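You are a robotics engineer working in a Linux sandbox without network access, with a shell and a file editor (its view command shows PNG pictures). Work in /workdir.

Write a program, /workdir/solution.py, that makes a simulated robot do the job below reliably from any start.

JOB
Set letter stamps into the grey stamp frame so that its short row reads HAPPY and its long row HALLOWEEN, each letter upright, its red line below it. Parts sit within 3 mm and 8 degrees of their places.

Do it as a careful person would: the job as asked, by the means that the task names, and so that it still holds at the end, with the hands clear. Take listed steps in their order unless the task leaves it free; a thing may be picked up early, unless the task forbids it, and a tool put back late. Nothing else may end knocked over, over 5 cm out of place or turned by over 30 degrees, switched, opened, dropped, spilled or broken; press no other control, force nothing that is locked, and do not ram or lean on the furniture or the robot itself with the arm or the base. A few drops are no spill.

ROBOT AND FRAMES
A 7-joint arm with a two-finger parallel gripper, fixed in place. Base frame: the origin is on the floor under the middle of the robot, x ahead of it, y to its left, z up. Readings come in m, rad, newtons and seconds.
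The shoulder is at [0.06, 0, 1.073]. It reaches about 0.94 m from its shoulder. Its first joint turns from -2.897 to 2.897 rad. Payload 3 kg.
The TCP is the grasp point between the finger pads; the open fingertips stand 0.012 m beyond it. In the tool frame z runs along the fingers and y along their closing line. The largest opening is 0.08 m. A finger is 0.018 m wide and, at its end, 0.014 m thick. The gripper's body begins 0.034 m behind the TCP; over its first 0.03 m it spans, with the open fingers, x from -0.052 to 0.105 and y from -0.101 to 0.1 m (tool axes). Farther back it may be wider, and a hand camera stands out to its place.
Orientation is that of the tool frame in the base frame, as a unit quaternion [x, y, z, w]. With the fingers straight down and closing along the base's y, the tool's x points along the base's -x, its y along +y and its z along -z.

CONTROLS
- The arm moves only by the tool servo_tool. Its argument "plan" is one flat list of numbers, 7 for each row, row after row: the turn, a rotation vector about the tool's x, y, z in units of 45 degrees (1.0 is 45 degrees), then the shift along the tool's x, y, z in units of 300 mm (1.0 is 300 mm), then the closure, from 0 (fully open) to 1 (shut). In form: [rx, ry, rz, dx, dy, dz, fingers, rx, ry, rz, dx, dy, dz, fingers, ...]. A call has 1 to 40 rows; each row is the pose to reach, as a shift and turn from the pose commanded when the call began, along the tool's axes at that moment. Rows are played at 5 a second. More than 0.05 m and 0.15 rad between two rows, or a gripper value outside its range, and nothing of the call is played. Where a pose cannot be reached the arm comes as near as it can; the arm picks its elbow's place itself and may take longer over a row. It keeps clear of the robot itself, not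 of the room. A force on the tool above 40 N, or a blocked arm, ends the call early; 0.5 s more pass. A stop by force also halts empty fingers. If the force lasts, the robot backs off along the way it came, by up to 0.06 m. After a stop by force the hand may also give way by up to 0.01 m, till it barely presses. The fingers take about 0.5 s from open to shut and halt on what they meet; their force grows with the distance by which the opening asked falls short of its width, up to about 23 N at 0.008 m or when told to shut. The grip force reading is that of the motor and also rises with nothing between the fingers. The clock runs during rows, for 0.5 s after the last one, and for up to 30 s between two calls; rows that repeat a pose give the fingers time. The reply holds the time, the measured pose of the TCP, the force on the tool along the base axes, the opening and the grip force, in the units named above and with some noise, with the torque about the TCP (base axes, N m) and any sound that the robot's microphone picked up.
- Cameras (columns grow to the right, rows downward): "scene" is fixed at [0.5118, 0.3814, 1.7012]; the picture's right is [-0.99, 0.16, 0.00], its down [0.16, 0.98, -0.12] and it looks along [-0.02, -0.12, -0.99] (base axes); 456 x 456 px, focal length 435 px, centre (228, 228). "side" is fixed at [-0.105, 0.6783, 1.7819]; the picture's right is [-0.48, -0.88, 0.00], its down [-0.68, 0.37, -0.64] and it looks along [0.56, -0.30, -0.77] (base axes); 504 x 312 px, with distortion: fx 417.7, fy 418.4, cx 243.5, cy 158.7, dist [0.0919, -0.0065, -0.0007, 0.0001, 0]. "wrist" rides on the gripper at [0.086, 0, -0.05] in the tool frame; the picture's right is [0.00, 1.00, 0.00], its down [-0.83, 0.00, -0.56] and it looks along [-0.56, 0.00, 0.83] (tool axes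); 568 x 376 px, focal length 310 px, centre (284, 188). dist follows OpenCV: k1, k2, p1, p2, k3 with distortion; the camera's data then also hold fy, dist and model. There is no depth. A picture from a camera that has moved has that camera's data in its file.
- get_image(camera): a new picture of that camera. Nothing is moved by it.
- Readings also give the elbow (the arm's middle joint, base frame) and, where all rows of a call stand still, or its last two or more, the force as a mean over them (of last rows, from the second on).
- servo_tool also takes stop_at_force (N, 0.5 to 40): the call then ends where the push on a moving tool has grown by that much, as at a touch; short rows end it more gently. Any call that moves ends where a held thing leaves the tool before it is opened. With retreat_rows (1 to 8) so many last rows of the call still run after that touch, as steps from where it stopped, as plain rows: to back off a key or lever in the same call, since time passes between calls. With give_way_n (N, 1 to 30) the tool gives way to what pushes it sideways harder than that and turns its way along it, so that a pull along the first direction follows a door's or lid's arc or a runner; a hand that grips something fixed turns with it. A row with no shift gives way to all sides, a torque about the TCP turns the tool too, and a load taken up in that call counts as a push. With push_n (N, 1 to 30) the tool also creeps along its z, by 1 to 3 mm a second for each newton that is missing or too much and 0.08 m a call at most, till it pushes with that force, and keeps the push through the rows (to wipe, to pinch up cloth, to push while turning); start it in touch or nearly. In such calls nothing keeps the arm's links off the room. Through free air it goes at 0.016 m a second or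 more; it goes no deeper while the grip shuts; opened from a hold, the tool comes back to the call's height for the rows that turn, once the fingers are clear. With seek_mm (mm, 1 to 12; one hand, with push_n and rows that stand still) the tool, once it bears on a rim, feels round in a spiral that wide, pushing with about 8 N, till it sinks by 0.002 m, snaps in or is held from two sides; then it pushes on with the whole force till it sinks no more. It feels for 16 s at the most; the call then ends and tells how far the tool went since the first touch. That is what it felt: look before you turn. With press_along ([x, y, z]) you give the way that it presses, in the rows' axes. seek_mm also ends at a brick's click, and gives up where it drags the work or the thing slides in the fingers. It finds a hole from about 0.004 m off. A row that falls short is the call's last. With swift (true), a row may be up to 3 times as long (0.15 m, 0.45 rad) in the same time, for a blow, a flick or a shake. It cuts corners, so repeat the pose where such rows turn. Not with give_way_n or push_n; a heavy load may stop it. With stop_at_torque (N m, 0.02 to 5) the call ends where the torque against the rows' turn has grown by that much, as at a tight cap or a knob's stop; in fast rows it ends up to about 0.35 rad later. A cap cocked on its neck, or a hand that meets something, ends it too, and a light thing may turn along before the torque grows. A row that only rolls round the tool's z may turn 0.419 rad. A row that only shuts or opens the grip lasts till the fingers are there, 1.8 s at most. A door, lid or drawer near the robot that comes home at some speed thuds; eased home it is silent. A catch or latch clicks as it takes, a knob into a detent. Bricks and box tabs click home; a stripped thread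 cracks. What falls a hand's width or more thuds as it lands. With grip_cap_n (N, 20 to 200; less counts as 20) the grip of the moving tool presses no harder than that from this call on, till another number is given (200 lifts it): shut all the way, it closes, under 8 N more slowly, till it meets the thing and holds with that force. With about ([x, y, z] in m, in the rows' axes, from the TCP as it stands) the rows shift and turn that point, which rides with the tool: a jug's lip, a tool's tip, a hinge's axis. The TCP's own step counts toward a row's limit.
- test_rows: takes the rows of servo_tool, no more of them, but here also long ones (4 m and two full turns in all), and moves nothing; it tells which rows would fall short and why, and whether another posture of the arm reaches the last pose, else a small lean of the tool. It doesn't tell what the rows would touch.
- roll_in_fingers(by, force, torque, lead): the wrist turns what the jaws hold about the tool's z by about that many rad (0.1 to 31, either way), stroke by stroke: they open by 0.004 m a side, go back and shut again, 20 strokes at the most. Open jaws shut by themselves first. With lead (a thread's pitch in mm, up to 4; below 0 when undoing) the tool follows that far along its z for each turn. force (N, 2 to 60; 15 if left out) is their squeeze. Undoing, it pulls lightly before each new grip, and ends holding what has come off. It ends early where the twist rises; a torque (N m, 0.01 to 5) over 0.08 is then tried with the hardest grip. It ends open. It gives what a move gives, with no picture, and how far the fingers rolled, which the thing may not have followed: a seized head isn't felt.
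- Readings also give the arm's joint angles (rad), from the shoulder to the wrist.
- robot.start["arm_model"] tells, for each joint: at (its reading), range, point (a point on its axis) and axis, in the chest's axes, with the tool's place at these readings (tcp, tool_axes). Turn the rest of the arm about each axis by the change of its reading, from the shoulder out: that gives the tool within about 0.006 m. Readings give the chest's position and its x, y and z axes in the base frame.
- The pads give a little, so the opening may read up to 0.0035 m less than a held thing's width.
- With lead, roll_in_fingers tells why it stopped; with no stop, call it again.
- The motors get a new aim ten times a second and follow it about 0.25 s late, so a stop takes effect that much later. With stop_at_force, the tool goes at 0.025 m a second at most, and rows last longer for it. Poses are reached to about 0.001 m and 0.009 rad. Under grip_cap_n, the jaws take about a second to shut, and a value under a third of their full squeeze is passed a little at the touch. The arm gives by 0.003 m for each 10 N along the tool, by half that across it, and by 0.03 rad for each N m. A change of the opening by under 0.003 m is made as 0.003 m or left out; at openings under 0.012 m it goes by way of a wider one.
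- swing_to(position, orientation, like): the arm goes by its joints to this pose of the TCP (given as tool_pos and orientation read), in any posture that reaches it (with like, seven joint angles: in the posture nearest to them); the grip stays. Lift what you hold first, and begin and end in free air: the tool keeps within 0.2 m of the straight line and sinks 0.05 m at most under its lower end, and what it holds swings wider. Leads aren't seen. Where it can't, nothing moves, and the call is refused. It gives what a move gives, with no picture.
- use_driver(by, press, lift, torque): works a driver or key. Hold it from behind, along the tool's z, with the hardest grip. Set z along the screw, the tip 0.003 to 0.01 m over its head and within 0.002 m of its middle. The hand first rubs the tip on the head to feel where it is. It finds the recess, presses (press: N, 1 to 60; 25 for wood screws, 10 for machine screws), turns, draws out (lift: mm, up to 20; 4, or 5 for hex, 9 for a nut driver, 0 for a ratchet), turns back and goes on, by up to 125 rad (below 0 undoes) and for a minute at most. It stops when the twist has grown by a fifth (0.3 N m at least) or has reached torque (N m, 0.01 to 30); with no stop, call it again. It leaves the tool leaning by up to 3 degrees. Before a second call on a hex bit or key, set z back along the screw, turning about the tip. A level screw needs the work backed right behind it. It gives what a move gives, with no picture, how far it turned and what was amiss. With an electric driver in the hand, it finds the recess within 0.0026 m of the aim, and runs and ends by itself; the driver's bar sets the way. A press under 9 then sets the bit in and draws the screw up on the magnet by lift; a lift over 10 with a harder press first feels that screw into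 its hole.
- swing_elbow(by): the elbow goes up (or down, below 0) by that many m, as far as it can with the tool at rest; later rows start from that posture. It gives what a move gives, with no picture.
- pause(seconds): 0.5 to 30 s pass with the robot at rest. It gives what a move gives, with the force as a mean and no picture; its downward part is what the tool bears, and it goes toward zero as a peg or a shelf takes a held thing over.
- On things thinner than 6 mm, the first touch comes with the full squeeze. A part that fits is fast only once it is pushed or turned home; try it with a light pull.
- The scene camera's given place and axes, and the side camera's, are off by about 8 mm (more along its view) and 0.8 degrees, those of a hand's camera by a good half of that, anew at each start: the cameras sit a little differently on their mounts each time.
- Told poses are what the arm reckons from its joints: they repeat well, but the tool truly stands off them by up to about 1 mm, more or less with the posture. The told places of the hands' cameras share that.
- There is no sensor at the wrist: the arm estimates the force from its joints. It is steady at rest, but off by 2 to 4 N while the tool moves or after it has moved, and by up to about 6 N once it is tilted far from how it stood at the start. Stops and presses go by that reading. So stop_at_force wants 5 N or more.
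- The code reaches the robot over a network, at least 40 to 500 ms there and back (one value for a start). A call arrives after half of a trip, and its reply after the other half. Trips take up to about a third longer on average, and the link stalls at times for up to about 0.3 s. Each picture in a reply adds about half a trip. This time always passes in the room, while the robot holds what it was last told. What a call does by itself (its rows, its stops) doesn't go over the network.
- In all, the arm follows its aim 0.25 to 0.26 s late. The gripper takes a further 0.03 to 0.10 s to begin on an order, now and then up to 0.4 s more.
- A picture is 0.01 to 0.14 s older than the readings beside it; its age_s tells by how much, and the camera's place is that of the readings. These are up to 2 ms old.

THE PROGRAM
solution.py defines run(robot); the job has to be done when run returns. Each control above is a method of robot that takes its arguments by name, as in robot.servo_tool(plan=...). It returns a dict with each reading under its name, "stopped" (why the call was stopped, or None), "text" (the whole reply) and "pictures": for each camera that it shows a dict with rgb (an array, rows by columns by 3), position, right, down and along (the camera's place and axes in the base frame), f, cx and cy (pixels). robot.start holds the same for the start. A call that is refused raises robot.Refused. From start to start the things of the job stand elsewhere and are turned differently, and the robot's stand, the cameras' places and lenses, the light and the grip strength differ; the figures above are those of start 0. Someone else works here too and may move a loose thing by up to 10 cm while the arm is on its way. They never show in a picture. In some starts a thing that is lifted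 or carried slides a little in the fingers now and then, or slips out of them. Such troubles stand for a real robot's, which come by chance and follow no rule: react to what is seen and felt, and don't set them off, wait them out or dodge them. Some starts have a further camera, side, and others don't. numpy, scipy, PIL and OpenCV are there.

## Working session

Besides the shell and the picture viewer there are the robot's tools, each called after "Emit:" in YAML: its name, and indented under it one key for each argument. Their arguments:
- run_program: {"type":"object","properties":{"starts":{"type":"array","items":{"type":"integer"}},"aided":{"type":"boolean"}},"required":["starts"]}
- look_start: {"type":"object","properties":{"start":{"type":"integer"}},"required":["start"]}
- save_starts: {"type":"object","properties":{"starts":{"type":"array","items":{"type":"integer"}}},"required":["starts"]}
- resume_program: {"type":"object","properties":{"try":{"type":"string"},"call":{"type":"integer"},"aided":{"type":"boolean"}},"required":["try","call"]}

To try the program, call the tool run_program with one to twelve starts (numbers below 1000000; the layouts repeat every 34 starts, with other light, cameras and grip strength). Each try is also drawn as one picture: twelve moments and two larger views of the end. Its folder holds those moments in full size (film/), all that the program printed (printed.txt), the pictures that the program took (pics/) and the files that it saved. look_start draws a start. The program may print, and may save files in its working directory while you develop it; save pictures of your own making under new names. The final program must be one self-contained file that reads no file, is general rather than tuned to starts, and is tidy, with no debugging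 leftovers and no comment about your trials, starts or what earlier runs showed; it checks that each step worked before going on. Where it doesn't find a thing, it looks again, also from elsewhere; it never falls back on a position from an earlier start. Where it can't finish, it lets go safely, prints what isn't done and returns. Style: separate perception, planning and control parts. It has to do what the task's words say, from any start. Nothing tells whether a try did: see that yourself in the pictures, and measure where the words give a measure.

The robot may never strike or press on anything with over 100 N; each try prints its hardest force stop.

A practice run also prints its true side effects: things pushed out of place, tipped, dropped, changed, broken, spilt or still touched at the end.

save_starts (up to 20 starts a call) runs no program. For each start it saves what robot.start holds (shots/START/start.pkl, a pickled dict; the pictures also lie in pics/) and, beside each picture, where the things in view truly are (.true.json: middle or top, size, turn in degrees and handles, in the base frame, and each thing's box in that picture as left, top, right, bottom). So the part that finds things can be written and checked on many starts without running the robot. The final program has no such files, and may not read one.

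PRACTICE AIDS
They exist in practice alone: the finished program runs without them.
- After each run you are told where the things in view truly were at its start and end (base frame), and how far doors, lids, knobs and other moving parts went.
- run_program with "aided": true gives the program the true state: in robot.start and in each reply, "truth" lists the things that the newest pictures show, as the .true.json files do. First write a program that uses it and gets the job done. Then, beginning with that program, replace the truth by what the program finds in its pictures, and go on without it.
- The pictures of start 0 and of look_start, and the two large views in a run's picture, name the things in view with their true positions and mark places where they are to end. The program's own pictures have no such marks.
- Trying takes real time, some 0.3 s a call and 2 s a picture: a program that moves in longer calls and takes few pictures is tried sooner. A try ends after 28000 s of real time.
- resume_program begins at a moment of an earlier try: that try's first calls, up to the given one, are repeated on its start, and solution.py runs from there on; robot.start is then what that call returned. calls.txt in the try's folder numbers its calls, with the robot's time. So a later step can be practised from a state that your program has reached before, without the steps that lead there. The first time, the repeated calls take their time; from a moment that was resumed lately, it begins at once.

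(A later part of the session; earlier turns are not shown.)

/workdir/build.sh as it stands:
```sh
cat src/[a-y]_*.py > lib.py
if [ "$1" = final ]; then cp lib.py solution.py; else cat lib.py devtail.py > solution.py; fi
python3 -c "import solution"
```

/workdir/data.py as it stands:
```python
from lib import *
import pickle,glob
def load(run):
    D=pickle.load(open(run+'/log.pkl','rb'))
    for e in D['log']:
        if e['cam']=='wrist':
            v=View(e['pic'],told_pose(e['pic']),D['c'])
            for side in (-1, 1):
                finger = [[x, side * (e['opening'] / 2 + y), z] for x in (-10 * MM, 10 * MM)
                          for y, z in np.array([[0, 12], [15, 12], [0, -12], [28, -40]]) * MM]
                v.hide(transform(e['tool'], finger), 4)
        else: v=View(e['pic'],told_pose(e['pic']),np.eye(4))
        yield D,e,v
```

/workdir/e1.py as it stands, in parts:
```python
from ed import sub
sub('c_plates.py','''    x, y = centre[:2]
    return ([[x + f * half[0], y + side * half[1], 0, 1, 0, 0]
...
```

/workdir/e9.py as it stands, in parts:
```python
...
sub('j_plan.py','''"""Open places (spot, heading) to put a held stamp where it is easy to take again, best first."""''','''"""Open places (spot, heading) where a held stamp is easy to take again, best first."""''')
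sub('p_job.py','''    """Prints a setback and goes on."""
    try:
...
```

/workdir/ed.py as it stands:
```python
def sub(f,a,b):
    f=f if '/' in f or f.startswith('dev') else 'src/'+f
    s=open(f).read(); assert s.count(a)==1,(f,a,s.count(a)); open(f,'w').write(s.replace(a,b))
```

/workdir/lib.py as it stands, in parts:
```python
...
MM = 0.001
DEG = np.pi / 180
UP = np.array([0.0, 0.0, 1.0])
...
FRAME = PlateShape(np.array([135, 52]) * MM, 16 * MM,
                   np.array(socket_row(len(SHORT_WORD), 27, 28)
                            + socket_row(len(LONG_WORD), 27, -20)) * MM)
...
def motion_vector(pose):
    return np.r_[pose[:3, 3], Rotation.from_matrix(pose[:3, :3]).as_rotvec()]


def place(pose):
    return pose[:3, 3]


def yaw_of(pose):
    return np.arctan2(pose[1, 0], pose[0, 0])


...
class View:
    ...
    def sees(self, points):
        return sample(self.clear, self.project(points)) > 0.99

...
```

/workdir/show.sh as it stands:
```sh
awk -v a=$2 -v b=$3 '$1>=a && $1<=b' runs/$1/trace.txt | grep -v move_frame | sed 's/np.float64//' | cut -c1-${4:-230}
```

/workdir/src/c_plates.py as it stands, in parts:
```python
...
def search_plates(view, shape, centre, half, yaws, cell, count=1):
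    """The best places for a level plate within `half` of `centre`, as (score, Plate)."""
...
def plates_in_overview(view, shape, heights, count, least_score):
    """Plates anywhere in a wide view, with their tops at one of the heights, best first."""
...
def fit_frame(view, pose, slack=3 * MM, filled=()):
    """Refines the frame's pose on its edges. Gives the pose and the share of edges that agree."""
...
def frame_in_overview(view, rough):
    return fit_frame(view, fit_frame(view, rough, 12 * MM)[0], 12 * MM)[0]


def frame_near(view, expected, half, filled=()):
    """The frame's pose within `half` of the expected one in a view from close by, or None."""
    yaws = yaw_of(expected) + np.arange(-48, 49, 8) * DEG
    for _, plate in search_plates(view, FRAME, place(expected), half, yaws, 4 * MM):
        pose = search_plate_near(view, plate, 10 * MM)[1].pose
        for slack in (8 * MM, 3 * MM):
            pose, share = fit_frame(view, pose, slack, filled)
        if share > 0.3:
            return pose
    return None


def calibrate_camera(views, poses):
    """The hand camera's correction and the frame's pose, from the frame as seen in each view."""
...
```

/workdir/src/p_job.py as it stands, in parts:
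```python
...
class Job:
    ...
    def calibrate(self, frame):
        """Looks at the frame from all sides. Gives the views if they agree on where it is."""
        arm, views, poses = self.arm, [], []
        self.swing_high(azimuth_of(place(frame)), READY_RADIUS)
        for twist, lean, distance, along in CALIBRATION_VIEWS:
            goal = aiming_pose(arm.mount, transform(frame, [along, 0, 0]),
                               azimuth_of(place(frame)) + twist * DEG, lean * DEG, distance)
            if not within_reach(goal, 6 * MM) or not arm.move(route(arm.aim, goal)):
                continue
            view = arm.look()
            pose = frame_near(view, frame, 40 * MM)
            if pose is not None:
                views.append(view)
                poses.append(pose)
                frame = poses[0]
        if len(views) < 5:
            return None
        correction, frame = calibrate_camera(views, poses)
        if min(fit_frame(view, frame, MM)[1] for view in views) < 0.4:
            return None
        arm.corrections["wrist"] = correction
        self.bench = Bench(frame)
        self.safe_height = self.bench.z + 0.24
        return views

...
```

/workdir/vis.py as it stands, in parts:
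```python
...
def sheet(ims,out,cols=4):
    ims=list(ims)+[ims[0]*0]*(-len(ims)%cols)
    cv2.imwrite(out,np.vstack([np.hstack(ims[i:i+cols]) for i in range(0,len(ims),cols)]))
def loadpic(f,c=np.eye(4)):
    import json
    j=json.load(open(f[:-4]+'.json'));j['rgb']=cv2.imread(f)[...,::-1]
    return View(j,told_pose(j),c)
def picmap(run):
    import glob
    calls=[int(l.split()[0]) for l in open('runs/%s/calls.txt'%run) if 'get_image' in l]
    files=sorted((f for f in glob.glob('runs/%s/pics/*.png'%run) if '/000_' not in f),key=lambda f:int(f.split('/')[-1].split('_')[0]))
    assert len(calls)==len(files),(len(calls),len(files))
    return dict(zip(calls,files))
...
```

View /workdir/v/a.png

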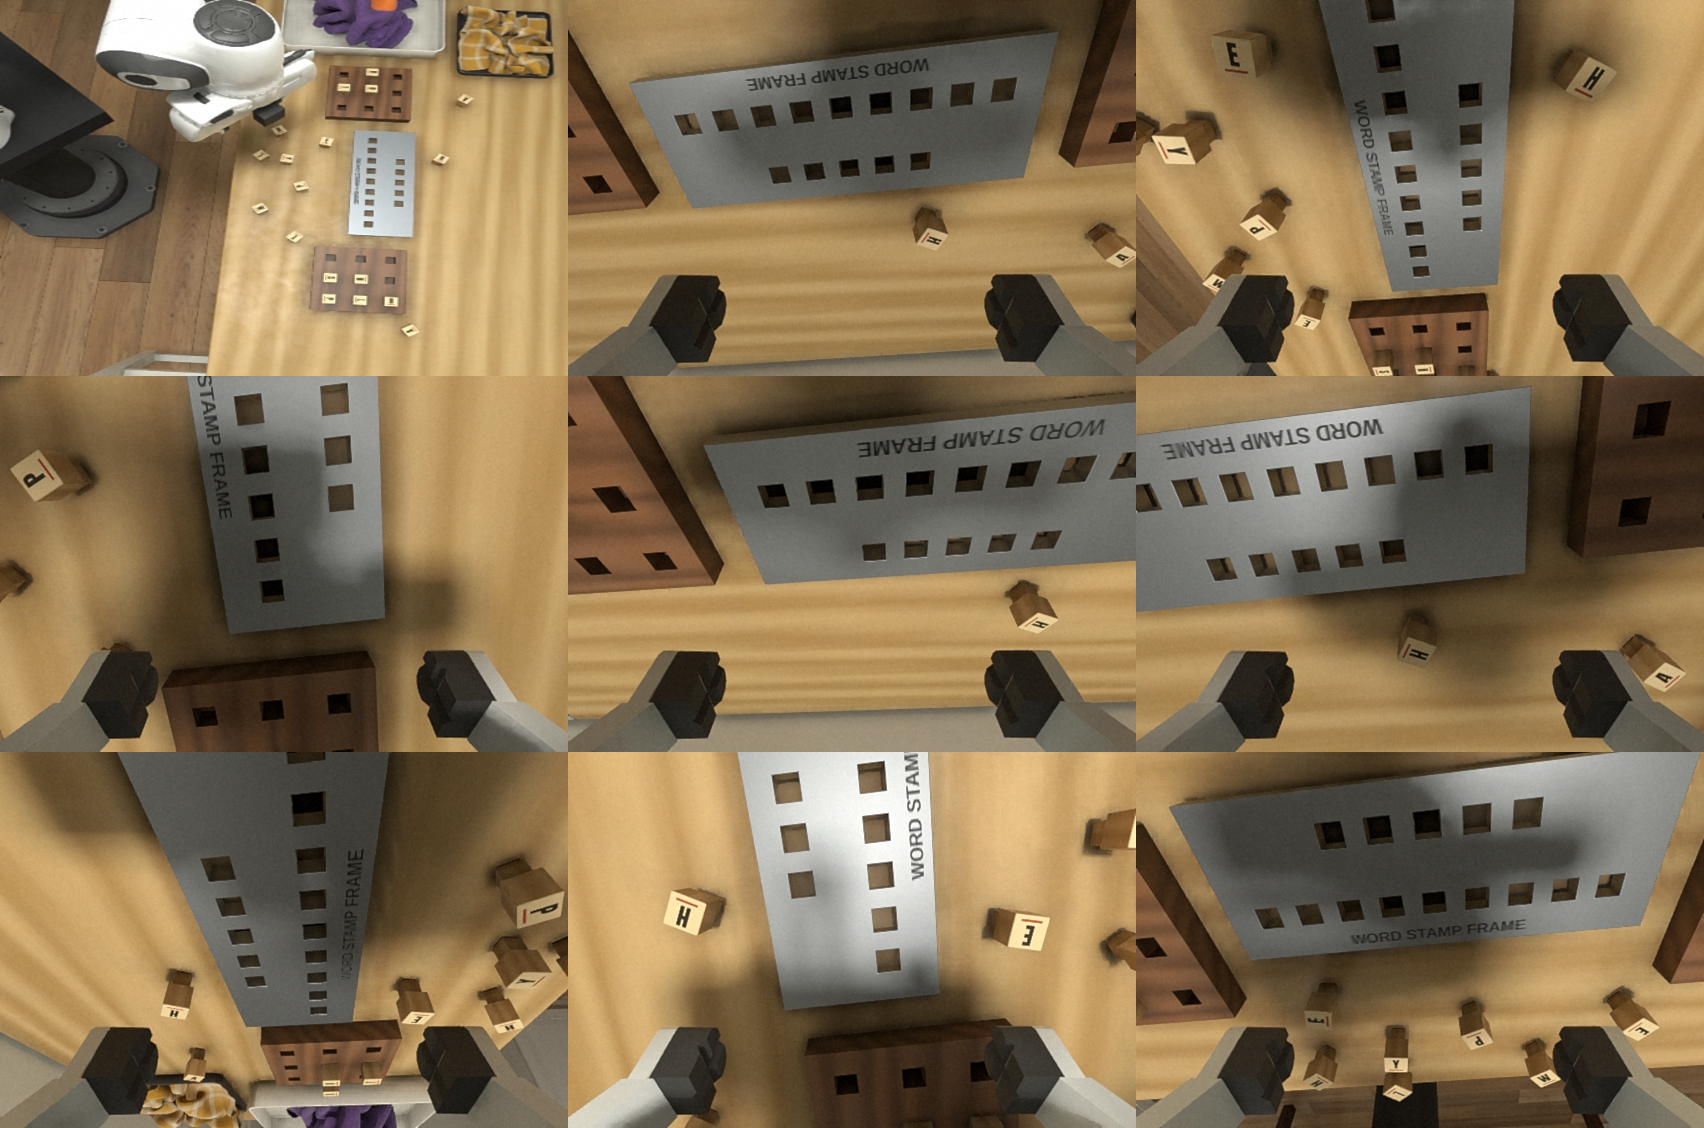

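```bash
cd /workdir && cat > e10.py <<'E'
from ed import sub
sub('c_plates.py','''def frame_near(view, expected, half, filled=()):
    """The frame's pose within `half` of the expected one in a view from close by, or None."""
    yaws = yaw_of(expected) + np.arange(-48, 49, 8) * DEG
    for _, plate in search_plates(view, FRAME, place(expected), half, yaws, 4 * MM):
''','''def frame_near(view, expected, half, filled=(), rises=(0,)):
    """The frame's pose in a view from close by, or None.

    It is sought within `half` of the expected pose, and higher than that by each of the rises.
    """
    yaws, found = yaw_of(expected) + np.arange(-48, 49, 8) * DEG, []
    for rise in rises:
        found += search_plates(view, FRAME, place(expected) + UP * rise, half, yaws, 4 * MM)
    for _, plate in sorted(found, key=lambda entry: -entry[0])[:3]:
''')
sub('p_job.py','''            pose = frame_near(view, frame, 40 * MM)
''','''            rises = np.arange(-1, 2) if poses else np.arange(-6, 7)
            pose = frame_near(view, frame, 40 * MM, rises=rises * 10 * MM)
''')
E
python3 e10.py && sh build.sh && cat > t19.py <<'E'
from vis import *
import time
m=picmap('021_start123')
ks=sorted(m)
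for i,k0 in enumerate(ks):
  if 'scene' not in m[k0]: continue
  v=loadpic(m[k0])
  f=plates_in_overview(v,FRAME,np.arange(.6,.95,.08),3,.6)
  print(k0,[(place(p.pose).round(3),yaw_of(p.pose)/DEG) for p in f])
  if not f: continue
  fr=frame_in_overview(v,f[0].pose);print(place(fr),yaw_of(fr)/DEG)
  views=[];poses=[]
  for k in ks[i+1:i+9]:
    if 'scene' in m[k]: break
    t=time.time()
    v=loadpic(m[k]);p=frame_near(v,fr,.04,rises=(np.arange(-1, 2) if poses else np.arange(-6, 7))*.01)
    print(k,None if p is None else (place(p).round(4),round(yaw_of(p)/DEG,1),round(fit_frame(v,p)[1],2)),round(time.time()-t,1))
    if p is not None: views.append(v);poses.append(p);fr=poses[0]
  if views:
    c,fr=calibrate_camera(views,poses)
    print(motion_vector(c).round(4),place(fr),[round(float(fit_frame(v,fr,MM)[1]),2) for v in views])
E
python3 t19.py | sed 's/np.float64//g' | head -40
```

```text
2 [(array([0.617, 0.435, 0.76 ]), (-45.500000000000014)), (array([0.61 , 0.458, 0.68 ]), (-45.500000000000014))]
[0.61385541 0.44509849 0.72633288] -45.1087440176537
5 (array([0.612 , 0.4384, 0.7564]), (-45.1), (1.0)) 0.8
7 (array([0.615 , 0.4533, 0.7556]), (-45.0), (0.97)) 0.3
9 (array([0.6159, 0.4526, 0.7605]), (-45.1), (0.99)) 0.3
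11 (array([0.6126, 0.4386, 0.755 ]), (-45.1), (0.98)) 0.3
13 (array([0.6128, 0.4386, 0.7584]), (-45.1), (0.97)) 0.3
15 (array([0.6273, 0.4357, 0.7537]), (-45.2), (0.87)) 0.3
17 (array([0.6259, 0.4373, 0.7599]), (-45.0), (0.94)) 0.3
19 (array([0.6296, 0.4505, 0.7568]), (-45.0), (0.97)) 0.4
[-0.0011  0.0055  0.0079 -0.009   0.0023 -0.0032] [0.62100469 0.44460675 0.7541675 ] [1.0, 1.0, 0.97, 1.0, 0.95, 0.99, 1.0, 0.97]
20 []
23 [(array([0.617, 0.435, 0.76 ]), (-45.500000000000014)), (array([0.61 , 0.458, 0.68 ]), (-45.500000000000014))]
[0.61385449 0.44510962 0.7262692 ] -45.10161925134079
26 (array([0.6121, 0.4386, 0.7565]), (-45.1), (1.0)) 0.9
28 (array([0.6152, 0.4534, 0.7563]), (-45.0), (0.97)) 0.3
30 (array([0.6164, 0.4518, 0.7602]), (-45.1), (0.99)) 0.3
32 (array([0.6123, 0.4387, 0.755 ]), (-45.0), (0.98)) 0.3
34 (array([0.6122, 0.4393, 0.7583]), (-45.1), (0.98)) 0.3
36 (array([0.6269, 0.436 , 0.7537]), (-45.2), (0.87)) 0.3
38 (array([0.6259, 0.4369, 0.7598]), (-45.0), (0.95)) 0.3
40 (array([0.6295, 0.4504, 0.7567]), (-45.1), (0.98)) 0.3
[-0.0012  0.0061  0.0077 -0.0058  0.0018 -0.0022] [0.62093733 0.44458962 0.75425109] [1.0, 1.0, 0.98, 1.0, 0.95, 0.92, 1.0, 0.98]
43 [(array([0.617, 0.435, 0.76 ]), (-45.500000000000014)), (array([0.61 , 0.458, 0.68 ]), (-45.500000000000014))]
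[0.6138479  0.44511305 0.72625318] -45.10289065272195
46 (array([0.6122, 0.4386, 0.7566]), (-45.1), (1.0)) 0.9
48 (array([0.6151, 0.4532, 0.7562]), (-45.0), (0.95)) 0.3
50 (array([0.6157, 0.4526, 0.7605]), (-45.1), (1.0)) 0.3
52 (array([0.6125, 0.4385, 0.7551]), (-45.1), (0.97)) 0.3
54 (array([0.6124, 0.4392, 0.7583]), (-45.1), (0.96)) 0.5
56 (array([0.6266, 0.4361, 0.7535]), (-45.1), (0.88)) 0.4
58 (array([0.6259, 0.4367, 0.7597]), (-45.0), (0.95)) 0.4
60 (array([0.6299, 0.4502, 0.7565]), (-45.1), (0.99)) 0.7
[-0.0013  0.0069  0.0068 -0.0053  0.0021 -0.001 ] [0.62104778 0.44453683 0.7553011 ] [1.0, 1.0, 0.99, 1.0, 0.92, 0.93, 1.0, 0.99]
63 [(array([0.617, 0.435, 0.76 ]), (-45.500000000000014)), (array([0.61 , 0.458, 0.68 ]), (-45.500000000000014))]
[0.61384169 0.44512284 0.72619665] -45.09688020893743
65 [(array([0.617, 0.435, 0.76 ]), (-45.500000000000014)), (array([0.61 , 0.458, 0.68 ]), (-45.500000000000014))]
[0.61383788 0.4451129  0.72624952] -45.099063400957256
68 (array([0.6123, 0.4387, 0.7564]), (-45.1), (1.0)) 0.9
70 (array([0.6153, 0.453 , 0.7558]), (-45.0), (0.97)) 0.4
```

View /workdir/runs/021_start131/film.png

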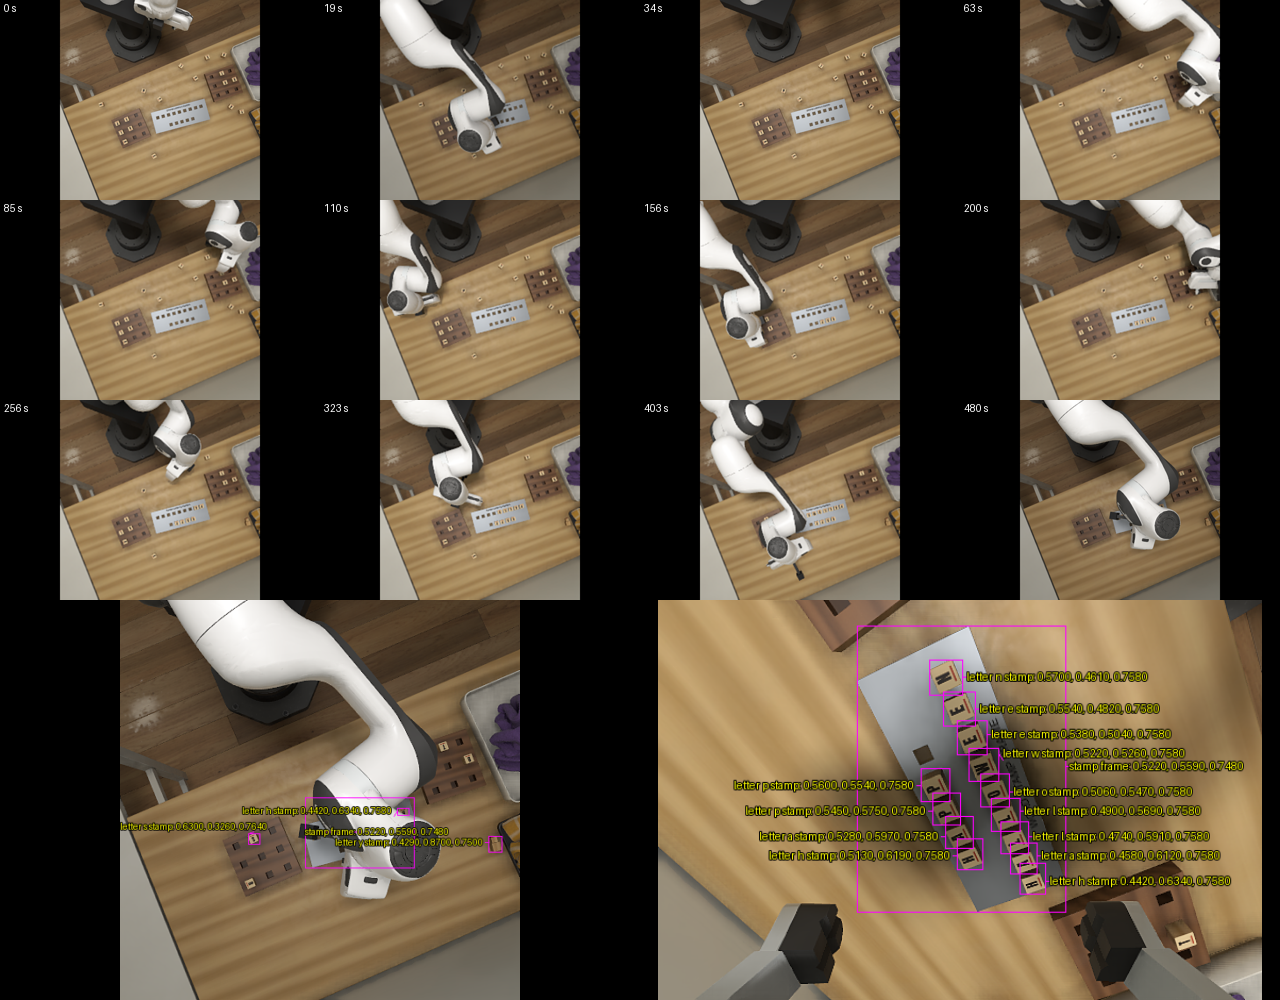

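```bash
cd /workdir && cat > t20.py <<'E'
from vis import *
import json
m=picmap('021_start131')
Y=np.array([.396,.82,.775])
ims=[]
for k in sorted(m):
    if 'wrist' not in m[k]: continue
    v=loadpic(m[k])
    d=norm(place(v.pose)-Y)
    if d<.3 and v.sees(Y[None]).all():
        tool=v.pose@inv(np.array([[0,-.83,-.56,.086],[1,0,0,0],[0,-.56,.83,-.05],[0,0,0,1]]))
        print(k,m[k][-14:],round(d,3),place(tool).round(3),tool[:3,2].round(2),tool[:3,1].round(2))
        im=cv2.imread(m[k]);cv2.putText(im,str(k),(5,25),0,.8,(0,0,255),2);ims.append(im)
sheet(ims[:9],'v/a.png',3)
E
python3 t20.py; cat show.sh; cat src/j_plan.py
```

```text
34 /042_wrist.png 0.27 [0.331 0.711 0.891] [ 0.  0. -1.] [-0.93  0.36 -0.  ]
36 /045_wrist.png 0.18 [0.339 0.793 0.875] [ 0.36  0.19 -0.91] [ 0.47 -0.88  0.  ]
97 /120_wrist.png 0.134 [0.362 0.754 0.813] [ 0.27  0.52 -0.81] [ 0.89 -0.46  0.  ]
99 /122_wrist.png 0.119 [0.392 0.812 0.798] [ 0.29  0.57 -0.77] [ 0.89 -0.46 -0.  ]
105 /129_wrist.png 0.181 [0.366 0.763 0.875] [ 0.19  0.36 -0.91] [ 0.89 -0.46 -0.  ]
107 /131_wrist.png 0.181 [0.356 0.742 0.859] [ 0.27  0.51 -0.81] [ 0.88 -0.47  0.  ]
109 /133_wrist.png 0.181 [0.315 0.786 0.859] [ 0.54  0.22 -0.81] [ 0.38 -0.92 -0.  ]
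awk -v a=$2 -v b=$3 '$1>=a && $1<=b' runs/$1/trace.txt | grep -v move_frame | sed 's/np.float64//' | cut -c1-${4:-230}
# ======================================================================================
# Planning: where to look from, how to grasp and where to put down
# ======================================================================================

LEAN_RANGE = np.array([-63, 39]) * DEG    # in which a stamp can be put on the table
WIDE_PLAY, NARROW_PLAY = 16 * MM, 6 * MM  # by which the fingers open to let go


def plan_views(bench, mount, target, distance, like, count=1):
    """Poses that show the target: first one much like the pose `like`, then from other sides."""
    def effort(tool):
        return 0.25 * abs(twist_of(tool) - twist_of(like)) + abs(lean_of(tool) - lean_of(like))

    def novelty(tool):
        return min([norm(place(tool @ mount) - place(other @ mount)) for other in chosen] + [0.11])
    obstacles, chosen = Obstacles(bench), []
    heading = azimuth_of(target) + twist_of(like)
    options = [aiming_pose(mount, target, heading + twist, lean, distance)
               for twist, lean in lattice(range(0, 360, 20), (-36, -24, -12, 0, 12)) * DEG]
    options = [tool for tool in options
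               if within_reach(tool, 6 * MM) and obstacles.passable(tool, FULL_OPENING)]
    while options and len(chosen) < count:
        chosen.append(min(options, key=lambda tool: effort(tool) - 30 * novelty(tool)))
    return chosen


def search_raster(bench):
    """Places that cover the table within reach, from the frame outward."""
    overview, offsets = bench.overview, lattice(range(-5, 6), range(-3, 4), [0]) * 0.1
    offsets = sorted(offsets, key=lambda offset: norm(offset * [1, 2, 0]))
    return [point for point in transform(bench.frame.pose, offsets)
            if flat_distance(point, SHOULDER) < 0.92 and overview.at(overview.from_front, point) > 0
            and overview.at(overview.from_clutter, point) > -0.08]


@dataclass
class Grasp:
    tool: np.ndarray
    opening: float
    hold: np.ndarray    # the stamp's pose in the tool frame, once the fingers have shut
    cost: float


def squared(hold):
    """A stamp's pose in the tool frame after the pads have centred it and laid it flat."""
    across = transform(aligned(hold, 1), STAMP_CORNERS)[:, 1]
    return shifted(aligned(hold, 1), [0, -(across.min() + across.max()) / 2, 0])


def held_width(hold):
    return round(np.ptp(transform(hold, STAMP_CORNERS)[:, 1]), 3)


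def upright_lean(hold, axis=2):
    """The tool's lean at which that axis of the held stamp points up."""
    return np.arctan2(-hold[0, axis], -hold[2, axis])


def resting_lean(hold):
    """The best lean at which to put a held stamp down, and a cost that is 0 if it then stands."""
    tilts, by_ends = np.arange(-180, 180, 2), abs(hold[1, 2]) > 0.5
    leans = wrap(upright_lean(hold, 0 if by_ends else 2) + tilts * DEG)
    down = np.array([np.sin(leans), np.zeros_like(leans), np.cos(leans)])
    hand = np.vstack([finger_points(HEAD), HAND_BODY])
    clearance = (transform(hold, STAMP_CORNERS) @ down).max(axis=0) - (hand @ down).max(axis=0)
    quarters = np.round(tilts / 90)
    costs = ((4 if by_ends else 2.5 * quarters ** 2)
             + np.interp(np.abs(tilts - 90 * quarters), (0, 6, 8, 45), (0, 1, 3, 7))
             + np.where(clearance < 2.5 * MM, 20 - clearance / MM, 0))
    costs[(leans < LEAN_RANGE[0]) | (leans > LEAN_RANGE[1])] = np.inf
    return leans[costs.argmin()], costs.min()


def suits_slot(hold):
    """Whether the fingers would come beside the row, and the camera over its empty end."""
    return hold[1, 1] < -0.99 and abs(upright_lean(hold)) < 22 * DEG and hold[2, 3] > 3 * MM


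def grasp_directions(bench, stamp):
    """(cost, tool pose, width) of the ways to take a stamp: by its head, or lying, by its ends.

    Unless it sits in a socket, the pads may meet it askew and turn it as they shut.
    """
    in_socket = stamp.letter and stamp.pose[2, 3] - bench.ground(place(stamp.pose)) < HEAD
    skews = [0] if in_socket else range(-30, 31, 10)
    for (axis, width), side in product(zip(stamp.pose[:3, :3].T, STAMP_SIZE), (1, -1)):
        if abs(axis[2]) > 0.7:
            continue
        middle = transform(stamp.pose, UP * (HEAD - width) / 2)
        heading = np.arctan2(-side * axis[0], side * axis[1])
        for lean, skew in lattice(range(-50, 36, 5), skews) * DEG:
            yield (1.5 * abs(lean) + (5 if stamp.letter else 9) * abs(skew),
                   tool_pose(middle, heading + skew, lean),
                   width * np.cos(skew) + HEAD * abs(np.sin(skew)))


def likeness(tool, other):
    """2 for the same pose, 1 for the same direction alone, 0 for quite another direction."""
    alike = max(1 - norm(tool[:3, :3] - other[:3, :3]) / 0.5, 0)
    return alike * (1 + (norm(place(tool) - place(other)) < 3 * MM))


def plan_grasp(bench, stamp, for_slot):
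    """The best Grasp, or None. It favours a direct way to the slot, else standing the stamp up."""
    if bench.hopeless(stamp.pose):
        return None
    obstacles, best = Obstacles(bench, stamp), None
    options = [(cost + 0.1 * (abs(x) + z - 6) + 0.04 * (10 - play),
                centred @ make_pose([x * MM, 0, -z * MM]), width + play * MM)
               for cost, centred, width in grasp_directions(bench, stamp)
               for x, z, play in product((0, -4, 4), (6, 8, 11, 13), (10, 5))]
    for cost, tool, opening in sorted(options, key=lambda option: option[0]):
        limit = best.cost if best else 20
        if cost >= limit or not within_reach(tool):
            continue
        hold = squared(inv(tool) @ stamp.pose)
        cost += sum(1.2 * likeness(tool, failed) for failed in bench.failures_at(stamp.pose))
        if not (for_slot and suits_slot(hold)):
            cost += 1.2 + resting_lean(hold)[1]
        if cost < limit:
            cost += obstacles.tightness(tool, opening)
        if cost < limit:
            best = Grasp(tool, opening, hold, cost)
    return best


def choose_stamp(bench, slot):
    """The stamp to handle next for a slot, and its Grasp.

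    That is one in the slot's way, else one with its letter, else a fallen one; or where that one
    is hemmed in, a neighbour.
    """
    def wanted(stamp):
        return stamp.letter == TEXT[slot]
    loose = [stamp for stamp in bench.loose_stamps() if stamp.letter in TEXT]
    in_the_way = [stamp for stamp in loose if bench.frame.outside(place(stamp.pose)) < 0
                  or flat_distance(place(stamp.pose), bench.frame.sockets[slot]) < 2 * HEAD]
    due = in_the_way or list(filter(wanted, loose)) or [s for s in loose if not s.letter]
    neighbours = [other for stamp in due for other in bench.stamps_near(stamp.top, 2.5 * HEAD)
                  if other.letter in TEXT and other not in due]
    for stamps in (due, neighbours):
        plans = [(stamp, plan_grasp(bench, stamp, wanted(stamp))) for stamp in stamps]
        plans = [(stamp, grasp) for stamp, grasp in plans if grasp]
        if plans:
            return min(plans, key=lambda plan: plan[1].cost)
    return None, None


def resting_pose(bench, hold, spot, heading):
    """The tool pose at which the held stamp rests on the table with its head over the spot."""
    tool = tool_pose((0, 0, 0), heading, resting_lean(hold)[0])
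    lowest = transform(tool @ hold, STAMP_CORNERS)[:, 2].min()
    return shifted(tool, np.r_[spot[:2] - place(tool @ hold)[:2], bench.z - lowest])


def plan_rests(bench, hold, start):
    """Open places (spot, heading) where a held stamp is easy to take again, best first."""
    obstacles, overview = Obstacles(bench), bench.overview
    room = np.minimum(overview.openness, overview.from_front - 25 * MM)[::12, ::12]
    spots = overview.grid.points[::12, ::12][room > 25 * MM]
    costs = (flat_distance(spots, place(start)) + flat_distance(spots, place(bench.frame.pose))
             - 8 * np.minimum(room[room > 25 * MM], 55 * MM))
    twists = sorted(np.array([-90, 0, 90, 180]) * DEG, key=lambda t: abs(t - twist_of(start)))
    for spot in spots[np.argsort(costs)]:
        if not 0.38 < flat_distance(spot, SHOULDER) < 0.77 or obstacles.gap(spot[None]) < 30 * MM:
            continue
        for heading in azimuth_of(spot) + np.array(twists):
            tool = resting_pose(bench, hold, spot, heading)
            poses = [tool]
            if (tool @ hold)[2, 2] < 0.7:
                shank = -(tool @ hold)[:3, 2]
                poses.append(tool_pose(spot + UP * HEAD, np.arctan2(shank[1], shank[0]), 30 * DEG))
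            if all(obstacles.tightness(pose, held_width(hold) + WIDE_PLAY) == 0 for pose in poses):
                yield spot, heading
                break
```

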